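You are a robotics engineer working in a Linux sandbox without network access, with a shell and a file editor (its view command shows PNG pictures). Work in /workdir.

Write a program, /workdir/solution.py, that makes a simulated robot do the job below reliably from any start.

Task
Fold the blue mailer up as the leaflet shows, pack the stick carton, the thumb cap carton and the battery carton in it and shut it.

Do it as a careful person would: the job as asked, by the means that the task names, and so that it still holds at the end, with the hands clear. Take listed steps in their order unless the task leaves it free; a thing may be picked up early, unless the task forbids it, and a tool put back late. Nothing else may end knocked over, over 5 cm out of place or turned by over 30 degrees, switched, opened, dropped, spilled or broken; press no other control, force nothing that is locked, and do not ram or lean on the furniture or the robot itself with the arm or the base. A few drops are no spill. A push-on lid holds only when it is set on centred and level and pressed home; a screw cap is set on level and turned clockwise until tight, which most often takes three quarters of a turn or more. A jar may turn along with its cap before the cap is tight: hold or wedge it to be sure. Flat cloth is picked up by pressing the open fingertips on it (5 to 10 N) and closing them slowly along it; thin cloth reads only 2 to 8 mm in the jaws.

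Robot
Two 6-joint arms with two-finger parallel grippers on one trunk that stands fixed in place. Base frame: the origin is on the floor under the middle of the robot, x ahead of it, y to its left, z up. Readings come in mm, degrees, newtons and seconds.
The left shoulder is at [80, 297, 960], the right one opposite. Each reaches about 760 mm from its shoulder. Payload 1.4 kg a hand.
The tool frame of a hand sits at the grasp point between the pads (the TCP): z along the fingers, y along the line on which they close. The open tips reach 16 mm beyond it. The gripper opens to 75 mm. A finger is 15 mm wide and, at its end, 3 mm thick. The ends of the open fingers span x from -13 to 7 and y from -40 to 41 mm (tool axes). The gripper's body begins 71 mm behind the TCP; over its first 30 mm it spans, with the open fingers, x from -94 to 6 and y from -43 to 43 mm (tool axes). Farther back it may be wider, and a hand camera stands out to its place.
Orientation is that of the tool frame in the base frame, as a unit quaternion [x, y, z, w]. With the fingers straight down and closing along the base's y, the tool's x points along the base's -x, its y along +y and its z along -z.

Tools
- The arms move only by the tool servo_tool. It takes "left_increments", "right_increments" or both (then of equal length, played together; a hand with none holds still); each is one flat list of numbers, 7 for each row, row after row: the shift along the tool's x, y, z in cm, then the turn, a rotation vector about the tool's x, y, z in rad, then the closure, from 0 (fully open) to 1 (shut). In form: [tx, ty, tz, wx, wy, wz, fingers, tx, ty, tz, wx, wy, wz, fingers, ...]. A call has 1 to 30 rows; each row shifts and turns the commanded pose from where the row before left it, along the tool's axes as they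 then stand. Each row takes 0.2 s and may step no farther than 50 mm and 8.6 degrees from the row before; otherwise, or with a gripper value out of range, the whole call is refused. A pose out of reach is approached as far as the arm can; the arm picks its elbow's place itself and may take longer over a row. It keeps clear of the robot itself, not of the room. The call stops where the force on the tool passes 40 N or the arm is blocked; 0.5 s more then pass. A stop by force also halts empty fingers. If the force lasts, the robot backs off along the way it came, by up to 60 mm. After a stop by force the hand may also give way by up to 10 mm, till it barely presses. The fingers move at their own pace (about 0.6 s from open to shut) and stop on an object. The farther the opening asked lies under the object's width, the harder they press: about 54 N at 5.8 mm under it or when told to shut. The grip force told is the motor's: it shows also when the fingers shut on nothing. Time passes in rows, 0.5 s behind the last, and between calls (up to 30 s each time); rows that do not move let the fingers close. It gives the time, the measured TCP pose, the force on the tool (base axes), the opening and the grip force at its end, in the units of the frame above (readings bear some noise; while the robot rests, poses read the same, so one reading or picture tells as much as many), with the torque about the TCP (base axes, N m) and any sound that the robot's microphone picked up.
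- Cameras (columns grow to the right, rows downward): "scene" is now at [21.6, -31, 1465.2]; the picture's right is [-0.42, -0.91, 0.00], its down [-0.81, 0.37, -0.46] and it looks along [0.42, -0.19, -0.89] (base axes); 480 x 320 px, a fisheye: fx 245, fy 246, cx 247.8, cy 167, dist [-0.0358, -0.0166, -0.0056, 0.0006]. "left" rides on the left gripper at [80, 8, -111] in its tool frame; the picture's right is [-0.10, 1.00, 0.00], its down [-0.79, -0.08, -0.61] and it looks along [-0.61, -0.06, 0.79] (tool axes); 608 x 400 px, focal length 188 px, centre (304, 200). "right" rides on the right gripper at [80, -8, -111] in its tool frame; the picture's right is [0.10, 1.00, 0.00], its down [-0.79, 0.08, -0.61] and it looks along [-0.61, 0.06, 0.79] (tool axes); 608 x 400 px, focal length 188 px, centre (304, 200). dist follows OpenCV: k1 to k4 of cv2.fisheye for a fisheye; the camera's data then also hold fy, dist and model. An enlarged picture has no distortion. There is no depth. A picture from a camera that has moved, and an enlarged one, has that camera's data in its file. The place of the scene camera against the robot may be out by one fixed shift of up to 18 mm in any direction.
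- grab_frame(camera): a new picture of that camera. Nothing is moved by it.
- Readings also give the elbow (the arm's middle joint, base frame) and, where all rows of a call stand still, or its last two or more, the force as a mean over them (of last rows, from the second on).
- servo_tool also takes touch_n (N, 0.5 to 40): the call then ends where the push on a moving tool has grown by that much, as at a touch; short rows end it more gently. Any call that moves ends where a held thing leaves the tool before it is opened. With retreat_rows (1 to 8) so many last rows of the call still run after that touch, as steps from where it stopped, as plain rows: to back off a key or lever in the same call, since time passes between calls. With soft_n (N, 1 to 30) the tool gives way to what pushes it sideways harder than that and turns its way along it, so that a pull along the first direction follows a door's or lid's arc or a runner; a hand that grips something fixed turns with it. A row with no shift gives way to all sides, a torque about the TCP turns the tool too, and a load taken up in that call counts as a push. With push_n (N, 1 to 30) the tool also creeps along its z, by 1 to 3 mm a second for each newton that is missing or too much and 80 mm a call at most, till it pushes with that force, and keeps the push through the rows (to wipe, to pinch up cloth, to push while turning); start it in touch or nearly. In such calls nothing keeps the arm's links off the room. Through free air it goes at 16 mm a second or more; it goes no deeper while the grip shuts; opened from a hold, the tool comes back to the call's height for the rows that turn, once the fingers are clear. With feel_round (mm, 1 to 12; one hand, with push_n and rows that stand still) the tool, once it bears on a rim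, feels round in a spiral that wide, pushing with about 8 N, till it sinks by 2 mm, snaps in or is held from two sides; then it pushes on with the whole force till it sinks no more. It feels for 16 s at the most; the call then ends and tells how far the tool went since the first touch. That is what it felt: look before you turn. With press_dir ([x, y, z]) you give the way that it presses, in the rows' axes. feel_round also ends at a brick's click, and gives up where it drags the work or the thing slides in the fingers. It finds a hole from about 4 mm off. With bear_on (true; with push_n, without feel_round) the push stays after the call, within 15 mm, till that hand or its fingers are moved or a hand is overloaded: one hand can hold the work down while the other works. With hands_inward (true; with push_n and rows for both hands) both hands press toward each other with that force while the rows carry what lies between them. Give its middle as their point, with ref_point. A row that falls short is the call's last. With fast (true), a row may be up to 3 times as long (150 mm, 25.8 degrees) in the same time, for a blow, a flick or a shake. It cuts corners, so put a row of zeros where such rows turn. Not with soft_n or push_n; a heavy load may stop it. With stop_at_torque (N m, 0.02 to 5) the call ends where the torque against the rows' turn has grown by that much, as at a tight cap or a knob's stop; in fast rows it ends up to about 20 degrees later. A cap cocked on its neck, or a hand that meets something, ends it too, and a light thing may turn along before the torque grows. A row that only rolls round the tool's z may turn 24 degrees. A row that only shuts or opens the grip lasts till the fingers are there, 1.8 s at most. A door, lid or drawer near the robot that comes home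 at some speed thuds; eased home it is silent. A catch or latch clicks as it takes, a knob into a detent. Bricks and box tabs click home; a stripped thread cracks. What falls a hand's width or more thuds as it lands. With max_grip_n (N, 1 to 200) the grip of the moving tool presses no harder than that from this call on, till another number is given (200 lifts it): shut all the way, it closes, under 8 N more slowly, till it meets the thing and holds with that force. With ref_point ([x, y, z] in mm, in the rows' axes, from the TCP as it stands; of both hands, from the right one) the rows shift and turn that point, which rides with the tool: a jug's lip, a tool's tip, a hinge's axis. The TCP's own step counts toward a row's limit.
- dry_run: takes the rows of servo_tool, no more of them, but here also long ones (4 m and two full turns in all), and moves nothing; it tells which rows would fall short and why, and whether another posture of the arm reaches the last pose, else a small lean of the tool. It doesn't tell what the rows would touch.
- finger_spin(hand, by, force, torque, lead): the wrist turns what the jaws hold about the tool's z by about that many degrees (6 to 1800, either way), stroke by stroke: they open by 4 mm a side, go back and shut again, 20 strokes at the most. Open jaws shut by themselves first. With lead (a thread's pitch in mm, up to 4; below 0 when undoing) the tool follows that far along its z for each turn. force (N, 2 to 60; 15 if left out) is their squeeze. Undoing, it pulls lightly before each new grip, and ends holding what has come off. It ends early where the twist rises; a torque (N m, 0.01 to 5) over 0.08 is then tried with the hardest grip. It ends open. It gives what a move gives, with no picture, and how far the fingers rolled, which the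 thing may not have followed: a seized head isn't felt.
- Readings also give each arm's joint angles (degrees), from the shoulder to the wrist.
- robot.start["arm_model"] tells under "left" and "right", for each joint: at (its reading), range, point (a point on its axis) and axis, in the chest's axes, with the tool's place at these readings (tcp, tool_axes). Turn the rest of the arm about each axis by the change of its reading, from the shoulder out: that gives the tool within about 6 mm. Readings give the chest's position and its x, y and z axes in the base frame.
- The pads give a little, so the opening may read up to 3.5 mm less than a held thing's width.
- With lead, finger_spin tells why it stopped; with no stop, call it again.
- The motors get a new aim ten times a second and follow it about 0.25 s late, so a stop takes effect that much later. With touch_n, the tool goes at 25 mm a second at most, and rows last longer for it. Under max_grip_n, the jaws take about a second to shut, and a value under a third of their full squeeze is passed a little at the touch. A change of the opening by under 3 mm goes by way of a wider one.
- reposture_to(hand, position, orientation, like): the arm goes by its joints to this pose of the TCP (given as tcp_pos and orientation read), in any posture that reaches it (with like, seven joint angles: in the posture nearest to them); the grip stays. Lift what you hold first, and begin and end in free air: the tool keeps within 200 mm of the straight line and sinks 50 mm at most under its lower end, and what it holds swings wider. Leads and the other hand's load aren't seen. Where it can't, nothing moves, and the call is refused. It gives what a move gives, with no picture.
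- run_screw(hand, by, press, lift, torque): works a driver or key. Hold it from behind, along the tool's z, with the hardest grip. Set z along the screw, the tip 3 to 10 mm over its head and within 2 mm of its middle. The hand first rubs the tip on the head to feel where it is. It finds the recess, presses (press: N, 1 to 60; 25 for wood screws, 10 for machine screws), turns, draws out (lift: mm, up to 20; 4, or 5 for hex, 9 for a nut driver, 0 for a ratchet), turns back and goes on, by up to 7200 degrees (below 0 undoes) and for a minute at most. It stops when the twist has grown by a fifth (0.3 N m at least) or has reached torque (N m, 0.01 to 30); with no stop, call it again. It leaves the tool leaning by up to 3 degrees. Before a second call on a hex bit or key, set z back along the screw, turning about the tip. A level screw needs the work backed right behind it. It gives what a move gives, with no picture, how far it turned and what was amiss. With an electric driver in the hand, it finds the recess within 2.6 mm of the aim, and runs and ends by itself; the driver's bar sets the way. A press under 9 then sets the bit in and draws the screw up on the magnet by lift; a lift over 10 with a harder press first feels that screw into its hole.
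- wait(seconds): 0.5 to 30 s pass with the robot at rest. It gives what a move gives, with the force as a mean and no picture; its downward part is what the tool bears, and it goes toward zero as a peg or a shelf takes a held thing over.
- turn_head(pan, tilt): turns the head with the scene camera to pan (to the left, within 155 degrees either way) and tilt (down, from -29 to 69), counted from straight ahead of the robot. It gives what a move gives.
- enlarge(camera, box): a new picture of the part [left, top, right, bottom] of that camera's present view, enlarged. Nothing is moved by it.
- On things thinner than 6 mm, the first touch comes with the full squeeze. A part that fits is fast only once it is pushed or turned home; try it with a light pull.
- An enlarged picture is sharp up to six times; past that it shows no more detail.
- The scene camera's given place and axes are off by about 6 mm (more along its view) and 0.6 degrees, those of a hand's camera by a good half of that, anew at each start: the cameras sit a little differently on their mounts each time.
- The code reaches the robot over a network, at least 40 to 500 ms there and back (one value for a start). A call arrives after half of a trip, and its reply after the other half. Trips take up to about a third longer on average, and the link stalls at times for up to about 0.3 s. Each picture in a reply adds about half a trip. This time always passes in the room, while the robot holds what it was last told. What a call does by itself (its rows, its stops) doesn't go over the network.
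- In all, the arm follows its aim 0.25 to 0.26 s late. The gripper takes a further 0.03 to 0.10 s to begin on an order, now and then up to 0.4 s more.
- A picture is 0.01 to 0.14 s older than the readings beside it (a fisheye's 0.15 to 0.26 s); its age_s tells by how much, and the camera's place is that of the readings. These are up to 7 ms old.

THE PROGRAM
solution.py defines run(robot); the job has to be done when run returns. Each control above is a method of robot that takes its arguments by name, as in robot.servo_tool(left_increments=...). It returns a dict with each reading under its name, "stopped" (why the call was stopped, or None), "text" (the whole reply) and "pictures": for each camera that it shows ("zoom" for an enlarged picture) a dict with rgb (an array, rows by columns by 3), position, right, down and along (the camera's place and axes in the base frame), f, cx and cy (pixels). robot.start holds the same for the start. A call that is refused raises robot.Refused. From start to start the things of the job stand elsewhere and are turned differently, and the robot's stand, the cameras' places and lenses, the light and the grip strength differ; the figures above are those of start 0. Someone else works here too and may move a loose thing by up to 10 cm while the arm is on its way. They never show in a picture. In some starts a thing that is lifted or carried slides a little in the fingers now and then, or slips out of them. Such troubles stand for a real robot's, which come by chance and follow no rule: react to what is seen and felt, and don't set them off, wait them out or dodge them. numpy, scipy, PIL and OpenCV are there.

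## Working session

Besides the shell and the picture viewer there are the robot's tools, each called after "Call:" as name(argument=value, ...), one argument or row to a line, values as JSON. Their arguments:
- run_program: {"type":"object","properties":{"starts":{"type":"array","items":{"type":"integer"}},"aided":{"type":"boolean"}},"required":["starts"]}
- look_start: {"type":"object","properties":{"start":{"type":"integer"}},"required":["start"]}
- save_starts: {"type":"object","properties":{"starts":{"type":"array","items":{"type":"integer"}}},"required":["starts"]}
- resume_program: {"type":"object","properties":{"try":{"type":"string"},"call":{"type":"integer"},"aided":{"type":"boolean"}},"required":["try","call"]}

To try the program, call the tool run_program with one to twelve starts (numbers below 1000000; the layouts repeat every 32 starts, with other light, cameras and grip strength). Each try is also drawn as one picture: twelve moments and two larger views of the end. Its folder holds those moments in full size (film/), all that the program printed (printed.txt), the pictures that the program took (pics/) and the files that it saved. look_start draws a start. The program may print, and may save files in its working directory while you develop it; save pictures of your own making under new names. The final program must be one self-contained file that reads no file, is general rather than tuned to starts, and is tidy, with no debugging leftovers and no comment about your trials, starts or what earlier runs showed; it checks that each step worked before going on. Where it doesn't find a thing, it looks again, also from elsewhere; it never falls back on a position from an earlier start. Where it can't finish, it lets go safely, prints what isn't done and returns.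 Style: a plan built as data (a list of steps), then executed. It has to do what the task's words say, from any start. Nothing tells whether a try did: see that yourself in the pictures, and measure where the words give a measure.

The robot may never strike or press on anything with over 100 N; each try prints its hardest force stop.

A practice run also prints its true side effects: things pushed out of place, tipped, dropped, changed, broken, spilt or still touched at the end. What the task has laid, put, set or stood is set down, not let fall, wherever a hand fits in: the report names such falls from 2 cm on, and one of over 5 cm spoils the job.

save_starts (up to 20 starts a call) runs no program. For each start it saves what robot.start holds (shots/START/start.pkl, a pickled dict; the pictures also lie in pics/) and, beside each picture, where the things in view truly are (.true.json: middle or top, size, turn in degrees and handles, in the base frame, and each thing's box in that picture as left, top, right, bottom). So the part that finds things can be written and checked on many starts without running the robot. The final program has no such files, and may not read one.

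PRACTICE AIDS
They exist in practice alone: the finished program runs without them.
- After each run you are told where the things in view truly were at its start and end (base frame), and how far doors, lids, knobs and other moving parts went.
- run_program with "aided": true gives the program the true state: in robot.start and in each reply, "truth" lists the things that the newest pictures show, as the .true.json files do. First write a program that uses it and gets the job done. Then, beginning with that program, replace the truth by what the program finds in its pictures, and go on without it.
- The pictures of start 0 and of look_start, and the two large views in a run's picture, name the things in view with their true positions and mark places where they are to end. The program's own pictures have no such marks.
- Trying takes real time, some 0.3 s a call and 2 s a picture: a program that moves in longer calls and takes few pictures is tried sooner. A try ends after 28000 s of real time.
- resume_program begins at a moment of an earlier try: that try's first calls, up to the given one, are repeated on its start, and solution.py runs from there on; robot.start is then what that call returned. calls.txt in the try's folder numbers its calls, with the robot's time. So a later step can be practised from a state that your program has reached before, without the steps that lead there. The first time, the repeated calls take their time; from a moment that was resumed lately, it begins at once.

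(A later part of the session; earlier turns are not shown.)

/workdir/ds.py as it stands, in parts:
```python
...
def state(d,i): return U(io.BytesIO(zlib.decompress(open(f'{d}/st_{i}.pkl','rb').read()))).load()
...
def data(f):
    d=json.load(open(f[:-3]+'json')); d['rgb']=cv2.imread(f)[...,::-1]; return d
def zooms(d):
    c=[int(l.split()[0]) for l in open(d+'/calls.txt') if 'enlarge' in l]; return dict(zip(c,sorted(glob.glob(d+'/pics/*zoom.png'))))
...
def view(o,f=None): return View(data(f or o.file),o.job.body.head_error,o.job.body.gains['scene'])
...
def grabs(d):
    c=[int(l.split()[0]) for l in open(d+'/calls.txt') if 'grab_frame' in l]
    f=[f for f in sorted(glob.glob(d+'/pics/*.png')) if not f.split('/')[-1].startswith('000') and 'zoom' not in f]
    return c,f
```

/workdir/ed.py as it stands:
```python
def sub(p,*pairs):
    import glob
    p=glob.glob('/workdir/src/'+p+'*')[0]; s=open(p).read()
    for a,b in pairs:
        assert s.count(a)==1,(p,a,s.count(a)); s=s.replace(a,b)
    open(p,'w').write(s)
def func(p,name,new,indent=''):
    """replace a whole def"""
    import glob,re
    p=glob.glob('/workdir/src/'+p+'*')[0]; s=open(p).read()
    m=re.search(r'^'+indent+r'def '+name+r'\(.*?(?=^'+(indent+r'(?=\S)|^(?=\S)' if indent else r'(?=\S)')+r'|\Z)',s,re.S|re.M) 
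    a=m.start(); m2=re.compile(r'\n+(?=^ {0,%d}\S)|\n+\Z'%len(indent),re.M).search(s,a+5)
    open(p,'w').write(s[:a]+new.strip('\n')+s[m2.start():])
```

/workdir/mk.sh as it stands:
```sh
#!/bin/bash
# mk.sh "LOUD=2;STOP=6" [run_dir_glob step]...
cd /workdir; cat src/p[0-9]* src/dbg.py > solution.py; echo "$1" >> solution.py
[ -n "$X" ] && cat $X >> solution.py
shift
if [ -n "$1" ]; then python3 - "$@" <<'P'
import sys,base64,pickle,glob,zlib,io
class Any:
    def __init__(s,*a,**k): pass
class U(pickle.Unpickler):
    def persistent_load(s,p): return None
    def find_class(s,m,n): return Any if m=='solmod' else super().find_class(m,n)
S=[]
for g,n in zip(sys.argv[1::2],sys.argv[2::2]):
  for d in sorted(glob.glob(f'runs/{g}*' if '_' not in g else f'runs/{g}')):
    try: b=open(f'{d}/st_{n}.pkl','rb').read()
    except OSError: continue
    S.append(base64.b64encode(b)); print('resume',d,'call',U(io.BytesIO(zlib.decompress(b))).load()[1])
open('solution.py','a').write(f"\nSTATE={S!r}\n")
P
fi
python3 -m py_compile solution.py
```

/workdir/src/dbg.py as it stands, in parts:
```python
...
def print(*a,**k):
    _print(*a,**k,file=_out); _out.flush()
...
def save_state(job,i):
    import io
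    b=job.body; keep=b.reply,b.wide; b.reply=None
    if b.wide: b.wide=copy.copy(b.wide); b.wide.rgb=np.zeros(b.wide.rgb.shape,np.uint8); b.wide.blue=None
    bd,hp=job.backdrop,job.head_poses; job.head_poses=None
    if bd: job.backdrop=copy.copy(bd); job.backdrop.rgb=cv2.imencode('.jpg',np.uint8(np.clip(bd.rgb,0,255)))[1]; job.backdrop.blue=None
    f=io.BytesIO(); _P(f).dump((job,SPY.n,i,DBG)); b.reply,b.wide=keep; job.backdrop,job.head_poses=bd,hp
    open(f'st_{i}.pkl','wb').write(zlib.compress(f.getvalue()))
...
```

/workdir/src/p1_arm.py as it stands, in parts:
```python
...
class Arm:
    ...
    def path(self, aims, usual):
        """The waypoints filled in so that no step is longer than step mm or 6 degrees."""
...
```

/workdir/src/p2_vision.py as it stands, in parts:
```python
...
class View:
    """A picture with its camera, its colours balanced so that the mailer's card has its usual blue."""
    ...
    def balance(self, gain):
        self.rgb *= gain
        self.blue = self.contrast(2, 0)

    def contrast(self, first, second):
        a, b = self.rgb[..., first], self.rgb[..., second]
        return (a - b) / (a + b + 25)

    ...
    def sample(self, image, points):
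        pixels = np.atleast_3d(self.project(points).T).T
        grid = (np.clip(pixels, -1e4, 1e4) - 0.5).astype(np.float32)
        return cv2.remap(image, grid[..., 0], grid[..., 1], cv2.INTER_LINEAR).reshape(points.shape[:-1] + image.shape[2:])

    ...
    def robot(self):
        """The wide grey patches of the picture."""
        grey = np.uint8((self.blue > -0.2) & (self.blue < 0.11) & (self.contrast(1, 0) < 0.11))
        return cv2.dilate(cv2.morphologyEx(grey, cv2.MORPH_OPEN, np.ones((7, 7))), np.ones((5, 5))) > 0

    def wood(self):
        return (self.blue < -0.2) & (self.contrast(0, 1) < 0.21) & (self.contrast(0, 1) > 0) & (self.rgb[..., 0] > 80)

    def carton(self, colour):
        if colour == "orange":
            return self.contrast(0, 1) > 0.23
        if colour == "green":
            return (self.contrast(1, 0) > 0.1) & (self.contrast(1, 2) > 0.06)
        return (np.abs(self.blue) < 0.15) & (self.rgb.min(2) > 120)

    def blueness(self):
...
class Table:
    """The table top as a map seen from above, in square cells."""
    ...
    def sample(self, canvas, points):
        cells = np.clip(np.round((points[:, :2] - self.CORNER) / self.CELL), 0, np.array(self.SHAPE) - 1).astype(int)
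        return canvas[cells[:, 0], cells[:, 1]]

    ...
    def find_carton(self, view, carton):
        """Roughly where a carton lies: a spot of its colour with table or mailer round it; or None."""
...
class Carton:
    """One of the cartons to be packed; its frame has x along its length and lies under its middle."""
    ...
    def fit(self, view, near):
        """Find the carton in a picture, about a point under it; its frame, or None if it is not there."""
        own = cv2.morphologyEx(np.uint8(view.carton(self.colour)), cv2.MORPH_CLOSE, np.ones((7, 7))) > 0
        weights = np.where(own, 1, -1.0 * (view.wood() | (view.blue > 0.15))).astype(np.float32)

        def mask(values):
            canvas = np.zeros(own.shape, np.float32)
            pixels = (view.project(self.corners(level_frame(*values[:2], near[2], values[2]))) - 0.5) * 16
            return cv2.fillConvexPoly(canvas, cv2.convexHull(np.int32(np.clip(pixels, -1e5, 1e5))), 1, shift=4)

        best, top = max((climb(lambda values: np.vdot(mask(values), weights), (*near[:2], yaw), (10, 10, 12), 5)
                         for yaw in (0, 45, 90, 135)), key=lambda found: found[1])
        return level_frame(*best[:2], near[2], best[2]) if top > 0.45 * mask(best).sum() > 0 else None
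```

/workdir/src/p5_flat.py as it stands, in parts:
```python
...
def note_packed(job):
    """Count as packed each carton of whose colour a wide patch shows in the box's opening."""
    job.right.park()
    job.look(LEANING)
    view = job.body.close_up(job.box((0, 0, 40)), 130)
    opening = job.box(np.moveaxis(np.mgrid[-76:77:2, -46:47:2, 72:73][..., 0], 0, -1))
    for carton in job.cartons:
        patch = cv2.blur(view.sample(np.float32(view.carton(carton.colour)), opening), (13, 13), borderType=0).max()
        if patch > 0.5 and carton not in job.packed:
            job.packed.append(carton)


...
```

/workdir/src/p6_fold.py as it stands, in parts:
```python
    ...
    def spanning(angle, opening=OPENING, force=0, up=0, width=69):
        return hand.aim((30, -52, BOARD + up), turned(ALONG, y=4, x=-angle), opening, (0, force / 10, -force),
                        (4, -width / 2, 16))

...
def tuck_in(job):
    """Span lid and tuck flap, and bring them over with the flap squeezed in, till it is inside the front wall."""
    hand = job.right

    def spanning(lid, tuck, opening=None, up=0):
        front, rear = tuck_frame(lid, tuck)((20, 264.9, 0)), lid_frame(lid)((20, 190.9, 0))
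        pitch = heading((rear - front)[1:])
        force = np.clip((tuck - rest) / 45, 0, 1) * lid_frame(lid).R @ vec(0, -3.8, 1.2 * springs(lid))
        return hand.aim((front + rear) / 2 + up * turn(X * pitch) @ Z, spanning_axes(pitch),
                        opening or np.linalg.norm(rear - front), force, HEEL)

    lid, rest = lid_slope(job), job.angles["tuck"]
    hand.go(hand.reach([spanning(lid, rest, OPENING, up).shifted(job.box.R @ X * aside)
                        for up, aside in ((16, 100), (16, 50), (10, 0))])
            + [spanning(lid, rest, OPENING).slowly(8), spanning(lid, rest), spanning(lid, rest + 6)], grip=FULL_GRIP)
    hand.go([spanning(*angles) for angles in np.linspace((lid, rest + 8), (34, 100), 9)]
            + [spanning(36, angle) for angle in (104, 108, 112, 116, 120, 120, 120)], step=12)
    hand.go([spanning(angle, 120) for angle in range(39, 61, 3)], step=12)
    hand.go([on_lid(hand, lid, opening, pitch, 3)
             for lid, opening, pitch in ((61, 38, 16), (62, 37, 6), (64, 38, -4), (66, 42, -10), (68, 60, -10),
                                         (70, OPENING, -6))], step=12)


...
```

View /tmp/m.png

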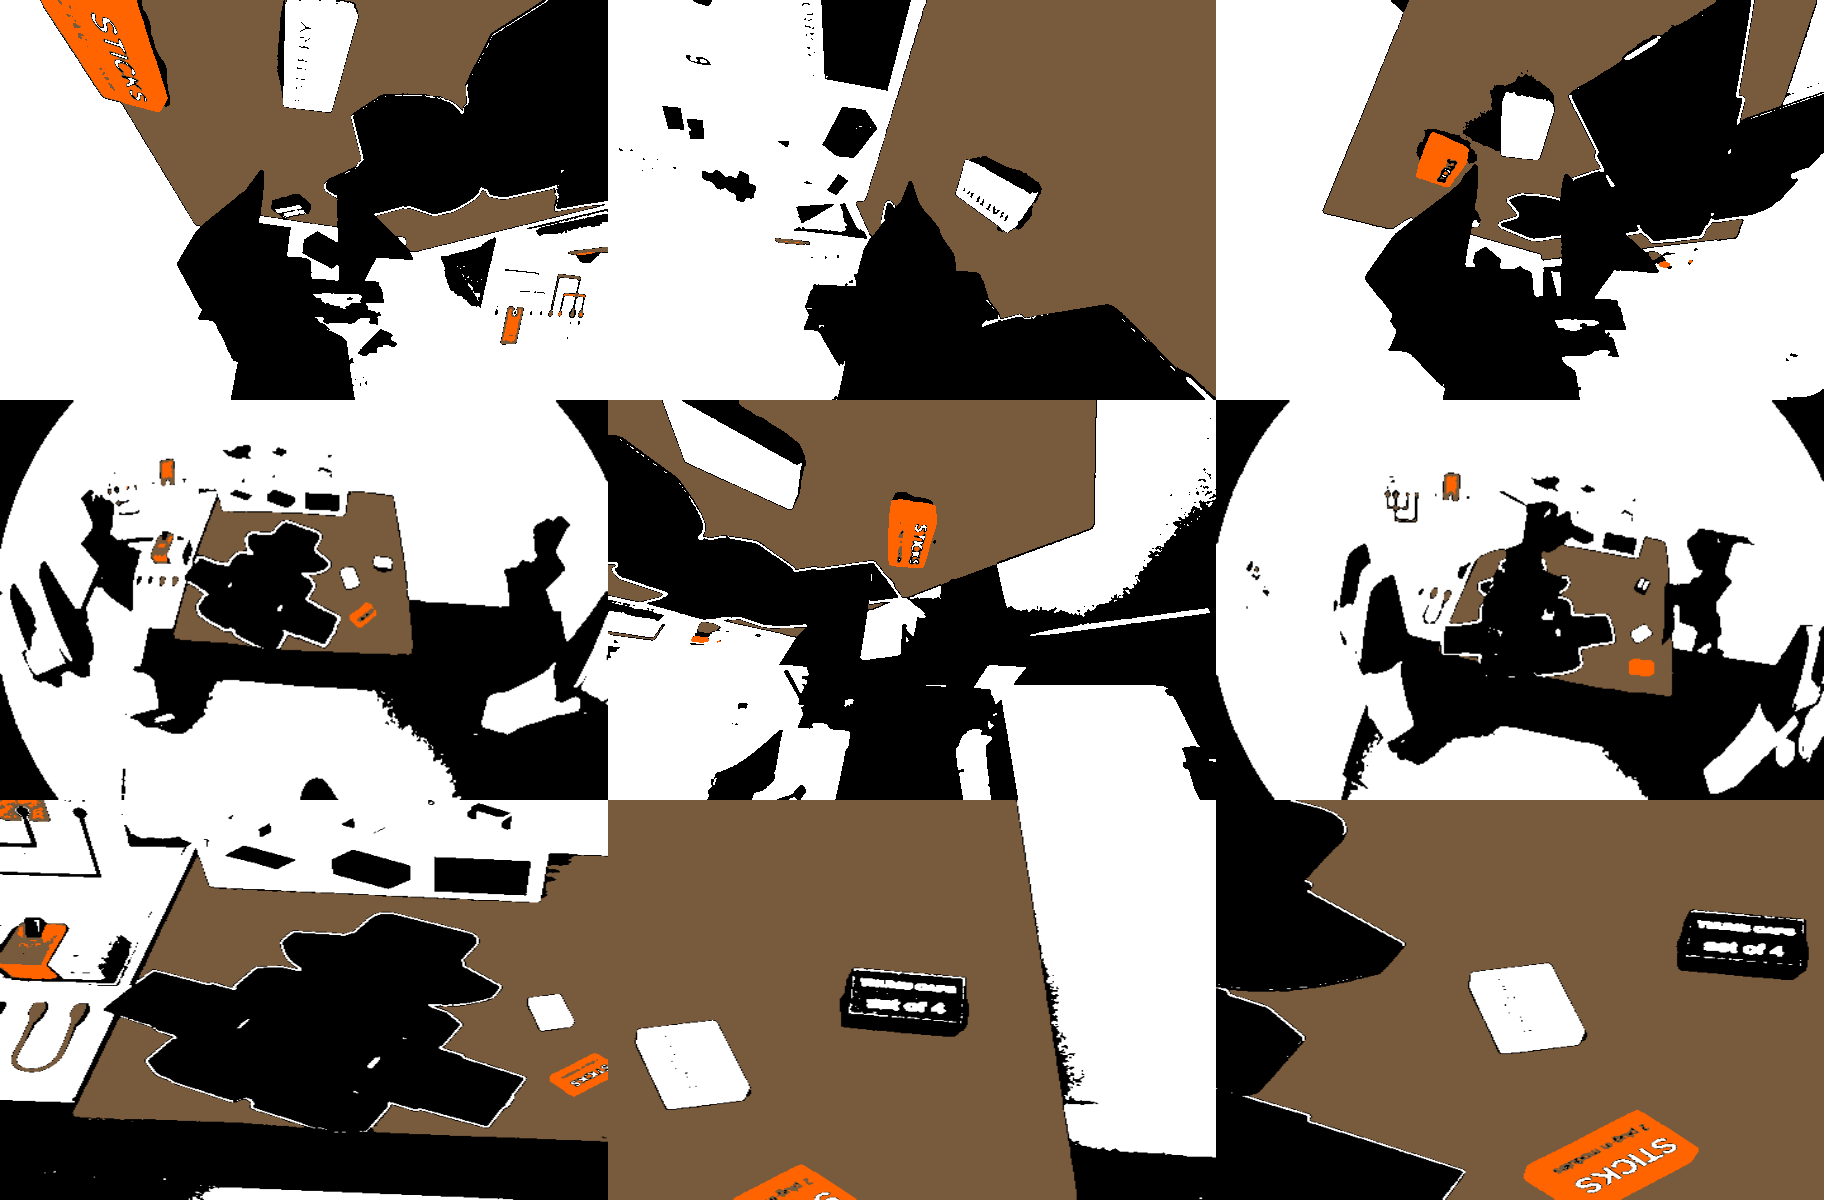

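```bash
cd /workdir && python3 - <<'E'
from ed import *
sub('p2',
('''        self.blue = self.contrast(2, 0)

''','''        self.blue, self.red = self.contrast(2, 0), self.contrast(0, 1)
        brown = (self.blue < -0.2) & (self.red > 0) & (self.red < 0.21) & (self.rgb[..., 0] > 80)
        self.wood_red, self.wood_light = ((np.median(self.red[brown]), np.median(self.rgb[brown, 0]))
                                          if brown.sum() > 5000 else (0.12, 140))

'''),
('''        return (self.blue < -0.2) & (self.contrast(0, 1) < 0.21) & (self.contrast(0, 1) > 0) & (self.rgb[..., 0] > 80)

    def carton(self, colour):
        if colour == "orange":
            return self.contrast(0, 1) > 0.23
        if colour == "green":
            return (self.contrast(1, 0) > 0.1) & (self.contrast(1, 2) > 0.06)
        return (np.abs(self.blue) < 0.15) & (self.rgb.min(2) > 120)
''','''        return (self.blue < -0.2) & (self.red > 0) & ~self.carton("orange") & (self.rgb[..., 0] > 80)

    def carton(self, colour, light=0.85):
        """The pixels of this colour; white ones are at least this light, compared with the table."""
        if colour == "orange":
            return self.red > 1.5 * self.wood_red + 0.005
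        if colour == "green":
            return (self.red < -0.1) & (self.contrast(1, 2) > 0.06)
        return (np.abs(self.blue) < 0.15) & (self.red > -0.06) & (self.rgb.min(2) > light * self.wood_light)
'''),
('''(self.blue < 0.11) & (self.contrast(1, 0) < 0.11))''','''(self.blue < 0.11) & (self.red > -0.11))'''),
('''np.uint8(view.carton(self.colour)), cv2.MORPH_CLOSE''','''np.uint8(view.carton(self.colour, 0.5)), cv2.MORPH_CLOSE'''))
sub('dbg',("b.wide.blue=None","b.wide.blue=b.wide.red=None"),("job.backdrop.blue=None","job.backdrop.blue=job.backdrop.red=None"))
E
cat > x5.py <<'E'
from ds import *
for d in sorted(glob.glob('runs/104_start*')):
    Zs=zooms(d)
    for i in (21,22,23):
        if not os.path.exists(f'{d}/st_{i}.pkl'): continue
        job,n,_,_=state(d,i); v=View(data(Zs[max(k for k in Zs if k<=n)]),job.body.head_error,job.body.gains['scene'])
        opening = job.box(np.moveaxis(np.mgrid[-76:77:2, -46:47:2, 72:73][..., 0], 0, -1))
        p=lambda *a:round(float(cv2.blur(v.sample(np.float32(v.carton(*a)), opening), (13, 13), borderType=0).max()),2)
        print(d[-7:],i,[c.colour for c in job.packed],'or',p('orange'),'gr',p('green'),'wh',p('white'),p('white',0.65),p('white',0.5),round(float(v.wood_red),3),round(float(v.wood_light)))
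E
python3 x5.py
```

```text
start66 21 ['orange'] or 0.82 gr 0.0 wh 0.11 0.11 0.11 0.115 139
start66 22 ['orange', 'white'] or 0.84 gr 0.0 wh 0.94 0.97 1.0 0.115 139
start66 23 ['orange', 'white', 'green'] or 0.67 gr 0.92 wh 0.72 0.76 0.8 0.115 139
start81 21 ['white'] or 0.0 gr 0.0 wh 0.9 0.93 0.97 0.108 133
start81 22 ['white', 'orange'] or 0.85 gr 0.0 wh 0.9 0.93 0.97 0.109 133
start81 23 ['white', 'orange', 'green'] or 0.73 gr 0.94 wh 0.76 0.88 0.94 0.109 133
start83 21 ['orange'] or 0.87 gr 0.0 wh 0.09 0.09 0.09 0.105 137
start83 22 ['orange', 'white'] or 0.87 gr 0.0 wh 0.88 0.93 0.97 0.105 137
start83 23 ['orange', 'white', 'green'] or 0.76 gr 0.96 wh 0.64 0.69 0.7 0.105 137
start87 21 ['white'] or 0.0 gr 0.0 wh 0.95 0.99 1.0 0.102 131
start87 22 ['white', 'orange'] or 0.87 gr 0.0 wh 0.95 0.99 1.0 0.102 131
start87 23 ['white', 'orange', 'green'] or 0.85 gr 0.93 wh 0.81 0.84 0.87 0.102 131
start88 21 ['orange'] or 0.83 gr 0.0 wh 0.12 0.12 0.12 0.109 139
start88 22 ['orange', 'white'] or 0.83 gr 0.0 wh 0.9 0.97 1.0 0.109 139
start88 23 ['orange', 'white', 'green'] or 0.78 gr 0.94 wh 0.77 0.78 0.79 0.109 139
start91 21 ['orange'] or 0.87 gr 0.0 wh 0.1 0.1 0.1 0.109 145
start91 22 ['orange', 'white'] or 0.85 gr 0.0 wh 0.93 0.95 0.98 0.109 145
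start91 23 ['orange', 'white', 'green'] or 0.78 gr 0.93 wh 0.66 0.79 0.84 0.109 145
start92 21 ['white'] or 0.0 gr 0.0 wh 0.89 0.95 0.99 0.093 138
start92 22 ['white', 'orange'] or 0.8 gr 0.0 wh 0.91 0.95 0.98 0.093 138
start92 23 ['white', 'orange', 'green'] or 0.66 gr 0.93 wh 0.75 0.83 0.87 0.093 138
start94 21 ['orange'] or 0.87 gr 0.0 wh 0.11 0.11 0.11 0.103 128
start94 22 ['orange', 'white'] or 0.81 gr 0.0 wh 0.95 1.0 1.0 0.103 128
start94 23 ['orange', 'white', 'green'] or 0.76 gr 0.95 wh 0.8 0.87 0.91 0.103 128
```

```bash
cd /workdir && python3 - <<'E'
from ed import *
sub('p5',("view.carton(carton.colour)), opening), (13, 13), borderType=0).max()\n        if patch > 0.5","view.carton(carton.colour, 0.65)), opening), (13, 13), borderType=0)\n        if patch.max() > 0.5"))
sub('p6',("(34, 100), 9)]","(32, 100), 9)]"),("[spanning(36, angle) for","[spanning(33, angle) for"),("range(39, 61, 3)]","range(36, 61, 3)]"))
E
cat > x6.py <<'E'
from ds import *
def old(v,colour,light=0):
    if colour == "orange": return v.contrast(0, 1) > 0.23
    if colour == "green": return (v.contrast(1, 0) > 0.1) & (v.contrast(1, 2) > 0.06)
    return (np.abs(v.blue) < 0.15) & (v.rgb.min(2) > 120)
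new=View.carton; n=bad=0
for d in sorted(glob.glob('runs/104_start*'))+sorted(glob.glob('runs/101_start*')):
    job,n2,_,_=state(d,2); T=Table(740); T.top=job.table.top; b=job.body
    c,f=grabs(d)
    for k,p in [(k,p) for k,p in zip(c,f) if k>n2 and 'scene' in p][::2]:
        v=View(data(p),b.head_error,b.gains['scene'])
        for col,size in(('orange',(62,36,17)),('green',(52,40,16)),('white',(56,36,16))):
            C=Carton('',col,size); r=[]
            for fn in(old,new):
                View.carton=fn; r.append(T.find_carton(v,C))
            n+=1
            if (r[0] is None)!=(r[1] is None) or r[0] is not None and np.linalg.norm(r[0]-r[1])>14: bad+=1; print(d[5:],k,col,*r)
print(n,bad)
E
python3 x6.py | tail -50; python3 fake.py 0 5 2>&1 | tail -8
```

```text
104_start87 45 orange [ 568. -208.  740.] [ 604. -204.  740.]
104_start87 53 orange [ 568. -208.  740.] [ 604. -204.  740.]
104_start87 57 orange [ 568. -208.  740.] [ 604. -204.  740.]
104_start87 70 orange [ 568. -208.  740.] [ 604. -208.  740.]
104_start87 250 orange [ 572. -208.  740.] [ 604. -204.  740.]
104_start87 254 orange [ 568. -208.  740.] [ 604. -204.  740.]
104_start87 273 orange [ 572. -208.  740.] [ 604. -204.  740.]
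104_start87 288 orange [ 568. -208.  740.] [ 604. -204.  740.]
104_start87 303 orange [408.  56. 740.] [412.  72. 740.]
104_start91 70 orange [ 484. -100.  740.] [ 520. -104.  740.]
104_start92 63 orange [ 516. -220.  740.] [ 548. -228.  740.]
104_start92 67 orange [ 512. -220.  740.] [ 548. -228.  740.]
104_start92 80 orange [ 516. -220.  740.] [ 548. -228.  740.]
104_start92 289 orange [ 516. -220.  740.] [ 548. -224.  740.]
104_start92 293 orange [ 512. -220.  740.] [ 548. -224.  740.]
104_start92 308 orange [ 512. -220.  740.] [ 548. -224.  740.]
101_start0 36 orange [400. -72. 740.] [408. -88. 740.]
101_start0 40 orange [400. -72. 740.] [408. -88. 740.]
101_start0 346 orange [392.  28. 740.] [404.  40. 740.]
101_start1 36 white [452. -12. 740.] [436.  -8. 740.]
101_start1 40 white [436.  -8. 740.] [452. -12. 740.]
101_start1 54 orange [520. -64. 740.] [520. -80. 740.]
101_start1 66 orange [520. -64. 740.] [520. -80. 740.]
101_start1 70 orange [520. -64. 740.] [520. -80. 740.]
101_start1 82 orange [520. -64. 740.] [520. -80. 740.]
101_start1 94 orange [ 476. -132.  740.] [ 508. -136.  740.]
101_start1 98 orange [ 476. -132.  740.] [ 508. -136.  740.]
101_start10 40 orange [352.  48. 740.] [368.  36. 740.]
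101_start13 100 orange [ 600. -144.  740.] [ 624. -144.  740.]
101_start13 311 orange [ 600. -144.  740.] [ 620. -144.  740.]
101_start13 315 orange [ 600. -144.  740.] [ 624. -144.  740.]
101_start20 271 orange [ 560. -140.  740.] [ 588. -140.  740.]
101_start20 286 orange [ 560. -140.  740.] [ 588. -140.  740.]
101_start25 35 orange [508. -56. 740.] [540. -56. 740.]
101_start29 332 orange [ 584. -176.  740.] [ 620. -180.  740.]
101_start3 36 orange [ 560. -112.  740.] [ 580. -128.  740.]
101_start3 40 orange [ 560. -112.  740.] [ 576. -124.  740.]
101_start3 52 orange [ 560. -112.  740.] [ 584. -132.  740.]
101_start3 64 orange [ 560. -112.  740.] [ 576. -124.  740.]
101_start3 68 orange [ 560. -112.  740.] [ 576. -124.  740.]
101_start3 84 orange [ 600. -172.  740.] [ 616. -184.  740.]
101_start31 52 orange [ 472. -148.  740.] [ 508. -148.  740.]
101_start31 86 orange [ 476. -148.  740.] [ 508. -148.  740.]
101_start31 123 orange [ 460. -148.  740.] [ 496. -152.  740.]
101_start9 36 orange [464. -96. 740.] [ 472. -116.  740.]
101_start9 40 orange [464. -96. 740.] [ 472. -116.  740.]
101_start9 64 orange [ 608. -164.  740.] [ 648. -164.  740.]
101_start9 310 orange [ 608. -164.  740.] [ 648. -164.  740.]
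101_start9 329 orange [ 608. -164.  740.] [ 648. -164.  740.]
639 62
0 c:o(518, -224) c:w(512, -164) | | d:g(570, -96)
5 c:w(514, -208) c:g(508, -136) c:o(586, -208) | |
```

```bash
cd /workdir && cp -r src keep/src_106 && ./mk.sh "LOUD=2" && python3 -m pyflakes solution.py 2>/dev/null | head
```

```text
(no output)
```

Call:
run_program(
  starts=[70,64,83,68,76,25,101,103,104,107,110,111],
  aided=true,
)

```text
start 70: the program ran to its end; ended at 792 s after 336 calls; force stops 0; side effects: none; picture: runs/106_start70/film.png
truly, at the start (base frame, mm): blue mailer middle [380.0, 134.0, 741.0], turned -91.0 degrees; stick carton middle [285.0, -150.0, 748.0], turned 59.0 degrees; blue mailer inside top [384.0, 134.0, 743.0], turned -91.0 degrees; thumb cap carton middle [395.0, -153.0, 748.0], turned -24.0 degrees; battery carton middle [471.0, -156.0, 748.0], turned -118.0 degrees; blue mailer front wall middle [293.0, 136.0, 741.0], turned to 0.0 degrees (shut 90.0, open 0.0); blue mailer right front ear middle [293.0, 28.0, 741.0], turned to -0.0 degrees (shut 90.0, open 0.0); blue mailer left front ear middle [296.0, 243.0, 741.0], turned to -0.0 degrees (shut 90.0, open 0.0); blue mailer right outer wall middle [378.0, 10.0, 741.0], turned to -0.0 degrees (shut 90.0, open 0.0); blue mailer right inner wall middle [377.0, -66.0, 741.0], turned to -0.0 degrees (shut 90.0, open 0.0); blue mailer left outer wall middle [382.0, 258.0, 741.0], turned to -0.0 degrees (shut 90.0, open 0.0); blue mailer back wall middle [467.0, 133.0, 741.0], turned to -0.0 degrees (shut 90.0, open 0.0); blue mailer right wall top middle [378.0, -28.0, 741.0], turned to -0.0 degrees (shut 90.0, open 0.0); blue mailer left wall top middle [382.0, 297.0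, 741.0], turned to -0.0 degrees (shut 90.0, open 0.0); blue mailer right back ear middle [464.0, 26.0, 741.0], turned to 0.0 degrees (shut 90.0, open 0.0); blue mailer left back ear middle [467.0, 241.0, 741.0], turned to 0.0 degrees (shut 90.0, open 0.0)
truly, at the end (base frame, mm): blue mailer middle [400.0, 101.0, 741.0], turned -68.0 degrees; stick carton middle [592.0, -130.0, 748.0], turned -1.0 degrees; blue mailer inside top [404.0, 102.0, 743.0], turned -68.0 degrees; thumb cap carton middle [388.0, 122.0, 751.0], turned 23.0 degrees; battery carton middle [582.0, -202.0, 748.0], turned -179.0 degrees; yellow lead middle [351.0, 474.0, 743.0]; blue mailer left lid wing middle [439.0, 228.0, 855.0], turned to -1.3 degrees (shut 90.0, open 0.0); yellow plug middle [423.0, 451.0, 746.0], turned -90.0 degrees; blue mailer left wall top middle [368.0, 179.0, 813.0], turned to 90.1 degrees (shut 90.0, open 0.0); yellow plug middle [423.0, 497.0, 746.0], turned -90.0 degrees; black lead middle [351.0, 568.0, 743.0]; blue mailer left outer wall middle [367.0, 182.0, 777.0], turned to 89.6 degrees (shut 90.0, open 0.0); blue mailer left back ear middle [398.0, 192.0, 778.0], turned to 89.4 degrees (shut 90.0, open 0.0); blue mailer left inner wall middle [369.0, 176.0, 778.0], turned to 89.3 degrees (shut 90.0, open 0.0); blue mailer left front ear middle [341.0, 168.0, 776.0], turned to 89.4 degrees (shut 90.0, open 0.0); black plug middle [420.0, 545.0, 746.0], turned -90.0 degrees
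truly, parts that move: blue mailer front wall turns from 90 (shut) to 0 (open) degrees: 0 at the start, -47.9 to 154.6 on the way, 89.1 at the end; blue mailer right front ear turns from 90 (shut) to 0 (open) degrees: -0 at the start, -50.4 to 161.1 on the way, 89.4 at the end; blue mailer left front ear turns from 90 (shut) to 0 (open) degrees: -0 at the start, -50.4 to 162.7 on the way, 89.4 at the end; blue mailer right outer wall turns from 90 (shut) to 0 (open) degrees: -0 at the start, -2.9 to 90.3 on the way, 89.6 at the end; blue mailer right inner wall turns from 90 (shut) to 0 (open) degrees: -0 at the start, -1.6 to 112.3 on the way, 95.8 at the end; blue mailer left outer wall turns from 90 (shut) to 0 (open) degrees: -0 at the start, -3 to 90.4 on the way, 89.6 at the end; blue mailer back wall turns from 90 (shut) to 0 (open) degrees: -0 at the start, -0.1 to 138.7 on the way, 83.4 at the end; blue mailer right wall top turns from 90 (shut) to 0 (open) degrees: -0 at the start, -1.6 to 98.4 on the way, 83.6 at the end
21 pack the second carton the battery carton is not where it was

start 64: the program ran to its end; ended at 1025 s after 366 calls; force stops 0; side effects: none; picture: runs/106_start64/film.png
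truly, at the start (base frame, mm): blue mailer middle [409.0, 176.0, 741.0], turned -119.0 degrees; stick carton middle [423.0, -62.0, 748.0], turned 119.0 degrees; blue mailer inside top [413.0, 174.0, 743.0], turned -119.0 degrees; thumb cap carton middle [695.0, -46.0, 748.0], turned 136.0 degrees; battery carton middle [540.0, -68.0, 748.0], turned -167.0 degrees; blue mailer right front ear middle [282.0, 123.0, 741.0], turned to -0.0 degrees (shut 90.0, open 0.0); blue mailer front wall middle [333.0, 218.0, 741.0], turned to 0.0 degrees (shut 90.0, open 0.0); blue mailer right outer wall middle [349.0, 68.0, 741.0], turned to -0.0 degrees (shut 90.0, open 0.0); blue mailer right wall top middle [331.0, 34.0, 741.0], turned to -0.0 degrees (shut 90.0, open 0.0); blue mailer right inner wall middle [312.0, 0.0, 741.0], turned to -0.0 degrees (shut 90.0, open 0.0); blue mailer right back ear middle [432.0, 41.0, 741.0], turned to 0.0 degrees (shut 90.0, open 0.0); blue mailer left front ear middle [386.0, 312.0, 741.0], turned to -0.0 degrees (shut 90.0, open 0.0); blue mailer back wall middle [486.0, 134.0, 741.0], turned to -0.0 degrees (shut 90.0, open 0.0); blue mailer left outer wall middle [469.0, 285.0, 741.0], turned to -0.0 degrees (shut 90.0, open 0.0); blue mailer left back ear middle [536.0, 229.0, 741.0], turned to 0.0 degrees (shut 90.0, open 0.0); blue mailer left wall top middle [488.0, 319.0, 741.0], turned to -0.0 degrees (shut 90.0, open 0.0)
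truly, at the end (base frame, mm): blue mailer middle [412.0, 12.0, 741.0], turned -87.0 degrees; blue mailer inside top [416.0, 12.0, 743.0], turned -87.0 degrees; thumb cap carton middle [405.0, 11.0, 768.0], turned -177.0 degrees; battery carton middle [402.0, 35.0, 751.0], turned -177.0 degrees; yellow lead middle [401.0, 474.0, 743.0]; black lead middle [401.0, 568.0, 743.0]; yellow plug middle [472.0, 451.0, 746.0], turned -90.0 degrees; yellow plug middle [472.0, 497.0, 746.0], turned -90.0 degrees; black plug middle [470.0, 545.0, 746.0], turned -90.0 degrees; black plug middle [470.0, 591.0, 746.0], turned -90.0 degrees; red plug middle [473.0, 639.0, 746.0], turned -90.0 degrees; blue mailer right wall top middle [416.0, -73.0, 813.0], turned to 83.8 degrees (shut 90.0, open 0.0); blue mailer left wall top middle [407.0, 97.0, 812.0], turned to 94.6 degrees (shut 90.0, open 0.0); blue mailer right front ear middle [387.0, -75.0, 776.0], turned to 89.5 degrees (shut 90.0, open 0.0); blue mailer left front ear middle [378.0, 95.0, 776.0], turned to 89.5 degrees (shut 90.0, open 0.0); blue mailer right outer wall middle [417.0, -76.0, 777.0], turned to 89.6 degrees (shut 90.0, open 0.0)
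truly, parts that move: blue mailer right front ear turns from 90 (shut) to 0 (open) degrees: -0 at the start, -43.2 to 160.5 on the way, 89.5 at the end; blue mailer front wall turns from 90 (shut) to 0 (open) degrees: 0 at the start, -48.4 to 152.6 on the way, 89.3 at the end; blue mailer right outer wall turns from 90 (shut) to 0 (open) degrees: -0 at the start, -3 to 90.3 on the way, 89.6 at the end; blue mailer right wall top turns from 90 (shut) to 0 (open) degrees: -0 at the start, -1.6 to 99.3 on the way, 83.8 at the end; blue mailer right inner wall turns from 90 (shut) to 0 (open) degrees: -0 at the start, -1.6 to 109.5 on the way, 95.6 at the end; blue mailer right back ear turns from 90 (shut) to 0 (open) degrees: 0 at the start, 0 to 139.6 on the way, 89.5 at the end; blue mailer left front ear turns from 90 (shut) to 0 (open) degrees: -0 at the start, -43.2 to 167.6 on the way, 89.5 at the end; blue mailer back wall turns from 90 (shut) to 0 (open) degrees: -0 at the start, -0.1 to 138.8 on the way, 89.5 at the end
END

start 83: the program ran to its end; ended at 1453 s after 556 calls; force stops 0; side effects: none; picture: runs/106_start83/film.png
truly, at the start (base frame, mm): blue mailer middle [413.0, 85.0, 741.0], turned 85.0 degrees; stick carton middle [335.0, -257.0, 748.0], turned 106.0 degrees; blue mailer inside top [409.0, 85.0, 743.0], turned 85.0 degrees; thumb cap carton middle [460.0, -231.0, 748.0], turned 177.0 degrees; battery carton middle [562.0, -211.0, 748.0], turned -49.0 degrees; blue mailer lid middle [241.0, 100.0, 741.0], turned to -0.0 degrees (shut 90.0, open 0.0); blue mailer left lid wing middle [233.0, -2.0, 741.0], turned to 0.0 degrees (shut 90.0, open 0.0); blue mailer back wall middle [326.0, 93.0, 741.0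], turned to -0.0 degrees (shut 90.0, open 0.0); blue mailer left back ear middle [318.0, -15.0, 741.0], turned to 0.0 degrees (shut 90.0, open 0.0); blue mailer left inner wall middle [395.0, -115.0, 741.0], turned to -0.0 degrees (shut 90.0, open 0.0); blue mailer tuck flap middle [160.0, 108.0, 741.0], turned to -0.0 degrees (shut 90.0, open 0.0); blue mailer right lid wing middle [251.0, 203.0, 741.0], turned to 0.0 degrees (shut 90.0, open 0.0); blue mailer left wall top middle [399.0, -77.0, 741.0], turned to -0.0 degrees (shut 90.0, open 0.0); blue mailer right back ear middle [337.0, 200.0, 741.0], turned to 0.0 degrees (shut 90.0, open 0.0); blue mailer left outer wall middle [402.0, -39.0, 741.0], turned to -0.0 degrees (shut 90.0, open 0.0); blue mailer right outer wall middle [424.0, 209.0, 741.0], turned to -0.0 degrees (shut 90.0, open 0.0)
truly, at the end (base frame, mm): blue mailer middle [431.0, 12.0, 741.0], turned -90.0 degrees; blue mailer inside top [435.0, 12.0, 743.0], turned -90.0 degrees; thumb cap carton middle [420.0, 13.0, 768.0], turned -176.0 degrees; yellow lead middle [355.0, 373.0, 743.0]; black lead middle [351.0, 468.0, 743.0]; yellow plug middle [423.0, 397.0, 746.0], turned -90.0 degrees; black plug middle [420.0, 445.0, 746.0], turned -90.0 degrees; yellow plug middle [429.0, 358.0, 746.0], turned -85.0 degrees; black plug middle [420.0, 491.0, 746.0], turned -90.0 degrees; red plug middle [423.0, 539.0, 746.0], turned -90.0 degrees; blue mailer left wall top middle [430.0, 98.0, 813.0], turned to 89.7 degrees (shut 90.0, open 0.0); blue mailer left lid wing middle [425.0, 87.0, 820.0], turned to 95.8 degrees (shut 90.0, open 0.0); blue mailer left front ear middle [402.0, 97.0, 775.0], turned to 89.5 degrees (shut 90.0, open 0.0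); blue mailer right wall top middle [431.0, -73.0, 813.0], turned to 86.1 degrees (shut 90.0, open 0.0); blue mailer left outer wall middle [430.0, 101.0, 777.0], turned to 89.6 degrees (shut 90.0, open 0.0); blue mailer right lid wing middle [426.0, -62.0, 820.0], turned to 97.0 degrees (shut 90.0, open 0.0)
truly, parts that move: blue mailer lid turns from 90 (shut) to 0 (open) degrees: -0 at the start, -48.2 to 87.4 on the way, 53.8 at the end; blue mailer left lid wing turns from 90 (shut) to 0 (open) degrees: 0 at the start, 0 to 162.9 on the way, 95.8 at the end; blue mailer back wall turns from 90 (shut) to 0 (open) degrees: -0 at the start, -0.1 to 139.5 on the way, 91.1 at the end; blue mailer left back ear turns from 90 (shut) to 0 (open) degrees: 0 at the start, -2.8 to 137.4 on the way, 89.5 at the end; blue mailer left inner wall turns from 90 (shut) to 0 (open) degrees: -0 at the start, -0 to 110.6 on the way, 89.8 at the end; blue mailer tuck flap turns from 90 (shut) to 0 (open) degrees: -0 at the start, -0 to 113.5 on the way, 46.1 at the end; blue mailer right lid wing turns from 90 (shut) to 0 (open) degrees: 0 at the start, 0 to 165.1 on the way, 97 at the end; blue mailer left wall top turns from 90 (shut) to 0 (open) degrees: -0 at the start, -0 to 90.8 on the way, 89.7 at the end
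27 shut the lid the fingertips have slid off the card

start 68: the program ran to its end; ended at 849 s after 336 calls; force stops 0; side effects: none; picture: runs/106_start68/film.png
truly, at the start (base frame, mm): blue mailer middle [454.0, 231.0, 741.0], turned -76.0 degrees; stick carton middle [505.0, -78.0, 748.0], turned 29.0 degrees; blue mailer inside top [458.0, 232.0, 743.0], turned -76.0 degrees; thumb cap carton middle [641.0, -45.0, 748.0], turned 89.0 degrees; battery carton middle [654.0, 36.0, 748.0], turned 28.0 degrees; blue mailer front wall middle [370.0, 210.0, 741.0], turned to 0.0 degrees (shut 90.0, open 0.0); blue mailer right front ear middle [398.0, 106.0, 741.0], turned to -0.0 degrees (shut 90.0, open 0.0); blue mailer left front ear middle [345.0, 315.0, 741.0], turned to -0.0 degrees (shut 90.0, open 0.0); blue mailer right outer wall middle [485.0, 111.0, 741.0], turned to -0.0 degrees (shut 90.0, open 0.0); blue mailer left outer wall middle [424.0, 352.0, 741.0], turned to -0.0 degrees (shut 90.0, open 0.0); blue mailer right wall top middle [495.0, 74.0, 741.0], turned to -0.0 degrees (shut 90.0, open 0.0); blue mailer left wall top middle [414.0, 389.0, 741.0], turned to -0.0 degrees (shut 90.0, open 0.0); blue mailer right inner wall middle [504.0, 37.0, 741.0], turned to -0.0 degrees (shut 90.0, open 0.0); blue mailer back wall middle [539.0, 253.0, 741.0], turned to -0.0 degrees (shut 90.0, open 0.0); blue mailer left inner wall middle [405.0, 426.0, 741.0], turned to -0.0 degrees (shut 90.0, open 0.0); blue mailer right back ear middle [564.0, 148.0, 741.0], turned to 0.0 degrees (shut 90.0, open 0.0)
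truly, at the end (base frame, mm): blue mailer middle [400.0, 103.0, 741.0], turned -67.0 degrees; stick carton middle [386.0, 125.0, 751.0], turned 23.0 degrees; blue mailer inside top [404.0, 105.0, 743.0], turned -67.0 degrees; thumb cap carton middle [582.0, -153.0, 748.0], turned -2.0 degrees; battery carton middle [647.0, -153.0, 748.0], turned 0.0 degrees; blue mailer left lid wing middle [436.0, 230.0, 856.0], turned to -0.8 degrees (shut 90.0, open 0.0); blue mailer left wall top middle [367.0, 182.0, 813.0], turned to 83.6 degrees (shut 90.0, open 0.0); yellow lead middle [451.0, 524.0, 743.0]; blue mailer left outer wall middle [366.0, 185.0, 777.0], turned to 89.6 degrees (shut 90.0, open 0.0); blue mailer left back ear middle [398.0, 195.0, 778.0], turned to 89.4 degrees (shut 90.0, open 0.0); blue mailer left inner wall middle [368.0, 178.0, 779.0], turned to 95.8 degrees (shut 90.0, open 0.0); blue mailer left front ear middle [340.0, 170.0, 776.0], turned to 89.5 degrees (shut 90.0, open 0.0); yellow plug middle [522.0, 501.0, 746.0], turned -90.0 degrees; black lead middle [451.0, 618.0, 743.0]; blue mailer tuck flap middle [510.0, 149.0, 930.0], turned to 0.1 degrees (shut 90.0, open 0.0); yellow plug middle [522.0, 547.0, 746.0], turned -90.0 degrees
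truly, parts that move: blue mailer front wall turns from 90 (shut) to 0 (open) degrees: 0 at the start, -49 to 154.5 on the way, 89.3 at the end; blue mailer right front ear turns from 90 (shut) to 0 (open) degrees: -0 at the start, -50 to 162.3 on the way, 89.5 at the end; blue mailer left front ear turns from 90 (shut) to 0 (open) degrees: -0 at the start, -50 to 163 on the way, 89.5 at the end; blue mailer right outer wall turns from 90 (shut) to 0 (open) degrees: -0 at the start, -2.8 to 90.3 on the way, 89.6 at the end; blue mailer left outer wall turns from 90 (shut) to 0 (open) degrees: -0 at the start, -2.9 to 90.4 on the way, 89.6 at the end; blue mailer right wall top turns from 90 (shut) to 0 (open) degrees: -0 at the start, -1.5 to 96 on the way, 81.6 at the end; blue mailer left wall top turns from 90 (shut) to 0 (open) degrees: -0 at the start, -0 to 92.5 on the way, 83.6 at the end; blue mailer right inner wall turns from 90 (shut) to 0 (open) degrees: -0 at the start, -1.5 to 109.5 on the way, 97.7 at the end
21 pack the second carton the battery carton is out of reach

start 76: the program ran to its end; ended at 975 s after 345 calls; force stops 0; side effects: none; picture: runs/106_start76/film.png
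truly, at the start (base frame, mm): blue mailer middle [430.0, 195.0, 741.0], turned -113.0 degrees; stick carton middle [386.0, -99.0, 748.0], turned 133.0 degrees; blue mailer inside top [433.0, 193.0, 743.0], turned -113.0 degrees; thumb cap carton middle [559.0, -161.0, 748.0], turned -96.0 degrees; battery carton middle [500.0, -63.0, 748.0], turned 16.0 degrees; blue mailer front wall middle [350.0, 229.0, 741.0], turned to 0.0 degrees (shut 90.0, open 0.0); blue mailer right front ear middle [309.0, 129.0, 741.0], turned to -0.0 degrees (shut 90.0, open 0.0); blue mailer right outer wall middle [381.0, 81.0, 741.0], turned to -0.0 degrees (shut 90.0, open 0.0); blue mailer left front ear middle [393.0, 327.0, 741.0], turned to -0.0 degrees (shut 90.0, open 0.0); blue mailer right wall top middle [366.0, 45.0, 741.0], turned to -0.0 degrees (shut 90.0, open 0.0); blue mailer back wall middle [510.0, 161.0, 741.0], turned to -0.0 degrees (shut 90.0, open 0.0); blue mailer left outer wall middle [478.0, 309.0, 741.0], turned to -0.0 degrees (shut 90.0, open 0.0); blue mailer right back ear middle [466.0, 62.0, 741.0], turned to 0.0 degrees (shut 90.0, open 0.0); blue mailer right inner wall middle [351.0, 10.0, 741.0], turned to -0.0 degrees (shut 90.0, open 0.0); blue mailer left wall top middle [493.0, 345.0, 741.0], turned to -0.0 degrees (shut 90.0, open 0.0); blue mailer left back ear middle [550.0, 261.0, 741.0], turned to 0.0 degrees (shut 90.0, open 0.0)
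truly, at the end (base frame, mm): blue mailer middle [401.0, 12.0, 741.0], turned -90.0 degrees; blue mailer inside top [405.0, 12.0, 743.0], turned -90.0 degrees; thumb cap carton middle [397.0, 40.0, 751.0], turned -180.0 degrees; battery carton middle [398.0, 12.0, 768.0], turned -1.0 degrees; yellow lead middle [401.0, 474.0, 743.0]; black lead middle [401.0, 568.0, 743.0]; yellow plug middle [473.0, 451.0, 746.0], turned -90.0 degrees; yellow plug middle [473.0, 497.0, 746.0], turned -90.0 degrees; black plug middle [470.0, 545.0, 746.0], turned -90.0 degrees; black plug middle [470.0, 591.0, 746.0], turned -90.0 degrees; blue mailer left wall top middle [401.0, 97.0, 813.0], turned to 90.3 degrees (shut 90.0, open 0.0); blue mailer right wall top middle [402.0, -73.0, 813.0], turned to 82.6 degrees (shut 90.0, open 0.0); blue mailer left front ear middle [373.0, 97.0, 775.0], turned to 89.5 degrees (shut 90.0, open 0.0); red plug middle [473.0, 639.0, 746.0], turned -90.0 degrees; blue mailer right front ear middle [373.0, -73.0, 775.0], turned to 89.5 degrees (shut 90.0, open 0.0); blue mailer left outer wall middle [401.0, 100.0, 777.0], turned to 89.6 degrees (shut 90.0, open 0.0)
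truly, parts that move: blue mailer front wall turns from 90 (shut) to 0 (open) degrees: 0 at the start, -48.5 to 149 on the way, 90.7 at the end; blue mailer right front ear turns from 90 (shut) to 0 (open) degrees: -0 at the start, -29.2 to 162.2 on the way, 89.5 at the end; blue mailer right outer wall turns from 90 (shut) to 0 (open) degrees: -0 at the start, -2.7 to 90.3 on the way, 89.7 at the end; blue mailer left front ear turns from 90 (shut) to 0 (open) degrees: -0 at the start, -29.2 to 161.9 on the way, 89.5 at the end; blue mailer right wall top turns from 90 (shut) to 0 (open) degrees: -0 at the start, -1.5 to 99 on the way, 82.6 at the end; blue mailer back wall turns from 90 (shut) to 0 (open) degrees: -0 at the start, -0.1 to 138.9 on the way, 89.3 at the end; blue mailer left outer wall turns from 90 (shut) to 0 (open) degrees: -0 at the start, -3 to 90.4 on the way, 89.6 at the end; blue mailer right back ear turns from 90 (shut) to 0 (open) degrees: 0 at the start, 0 to 139.8 on the way, 89.5 at the end
END

start 25: the program ran to its end; ended at 960 s after 355 calls; force stops 1, the hardest at 40 N; side effects: none; picture: runs/106_start25/film.png
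truly, at the start (base frame, mm): blue mailer middle [384.0, 150.0, 741.0], turned -86.0 degrees; stick carton middle [513.0, -55.0, 748.0], turned -1.0 degrees; blue mailer inside top [388.0, 150.0, 743.0], turned -86.0 degrees; thumb cap carton middle [320.0, -68.0, 748.0], turned -86.0 degrees; battery carton middle [527.0, -133.0, 748.0], turned -160.0 degrees; blue mailer left outer wall middle [375.0, 274.0, 741.0], turned to -0.0 degrees (shut 90.0, open 0.0); blue mailer right inner wall middle [398.0, -50.0, 741.0], turned to -0.0 degrees (shut 90.0, open 0.0); blue mailer left front ear middle [290.0, 251.0, 741.0], turned to -0.0 degrees (shut 90.0, open 0.0); blue mailer left wall top middle [372.0, 313.0, 741.0], turned to -0.0 degrees (shut 90.0, open 0.0); blue mailer front wall middle [297.0, 144.0, 741.0], turned to -0.0 degrees (shut 90.0, open 0.0); blue mailer right wall top middle [396.0, -12.0, 741.0], turned to -0.0 degrees (shut 90.0, open 0.0); blue mailer left back ear middle [461.0, 264.0, 741.0], turned to 0.0 degrees (shut 90.0, open 0.0); blue mailer left inner wall middle [369.0, 350.0, 741.0], turned to -0.0 degrees (shut 90.0, open 0.0); blue mailer back wall middle [471.0, 157.0, 741.0], turned to -0.0 degrees (shut 90.0, open 0.0); blue mailer right front ear middle [306.0, 36.0, 741.0], turned to -0.0 degrees (shut 90.0, open 0.0); blue mailer right outer wall middle [393.0, 26.0, 741.0], turned to -0.0 degrees (shut 90.0, open 0.0)
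truly, at the end (base frame, mm): blue mailer middle [410.0, 24.0, 741.0], turned -88.0 degrees; blue mailer inside top [414.0, 24.0, 743.0], turned -88.0 degrees; battery carton middle [405.0, -2.0, 751.0], turned -178.0 degrees; yellow lead middle [401.0, 474.0, 743.0]; black lead middle [401.0, 568.0, 743.0]; yellow plug middle [473.0, 451.0, 746.0], turned -90.0 degrees; yellow plug middle [473.0, 497.0, 746.0], turned -90.0 degrees; black plug middle [470.0, 545.0, 746.0], turned -90.0 degrees; black plug middle [470.0, 591.0, 746.0], turned -90.0 degrees; blue mailer left wall top middle [407.0, 109.0, 812.0], turned to 91.6 degrees (shut 90.0, open 0.0); blue mailer left front ear middle [378.0, 107.0, 776.0], turned to 89.8 degrees (shut 90.0, open 0.0); blue mailer left outer wall middle [407.0, 112.0, 777.0], turned to 89.6 degrees (shut 90.0, open 0.0); blue mailer left inner wall middle [407.0, 105.0, 778.0], turned to 87.9 degrees (shut 90.0, open 0.0); red plug middle [473.0, 639.0, 746.0], turned -90.0 degrees; blue mailer left lid wing middle [410.0, 97.0, 784.0], turned to 98.7 degrees (shut 90.0, open 0.0); blue mailer left back ear middle [435.0, 110.0, 775.0], turned to 89.5 degrees (shut 90.0, open 0.0)
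truly, parts that move: blue mailer left outer wall turns from 90 (shut) to 0 (open) degrees: -0 at the start, -2.9 to 90.4 on the way, 89.6 at the end; blue mailer right inner wall turns from 90 (shut) to 0 (open) degrees: -0 at the start, -1.5 to 110 on the way, 95.5 at the end; blue mailer left front ear turns from 90 (shut) to 0 (open) degrees: -0 at the start, -56.9 to 161.8 on the way, 89.8 at the end; blue mailer left wall top turns from 90 (shut) to 0 (open) degrees: -0 at the start, -0 to 93.8 on the way, 91.6 at the end; blue mailer front wall turns from 90 (shut) to 0 (open) degrees: -0 at the start, -49.9 to 156.5 on the way, 89.6 at the end; blue mailer right wall top turns from 90 (shut) to 0 (open) degrees: -0 at the start, -1.4 to 98.8 on the way, 83.8 at the end; blue mailer left back ear turns from 90 (shut) to 0 (open) degrees: 0 at the start, -1.8 to 138.5 on the way, 89.5 at the end; blue mailer left inner wall turns from 90 (shut) to 0 (open) degrees: -0 at the start, -0 to 110.4 on the way, 87.9 at the end
END

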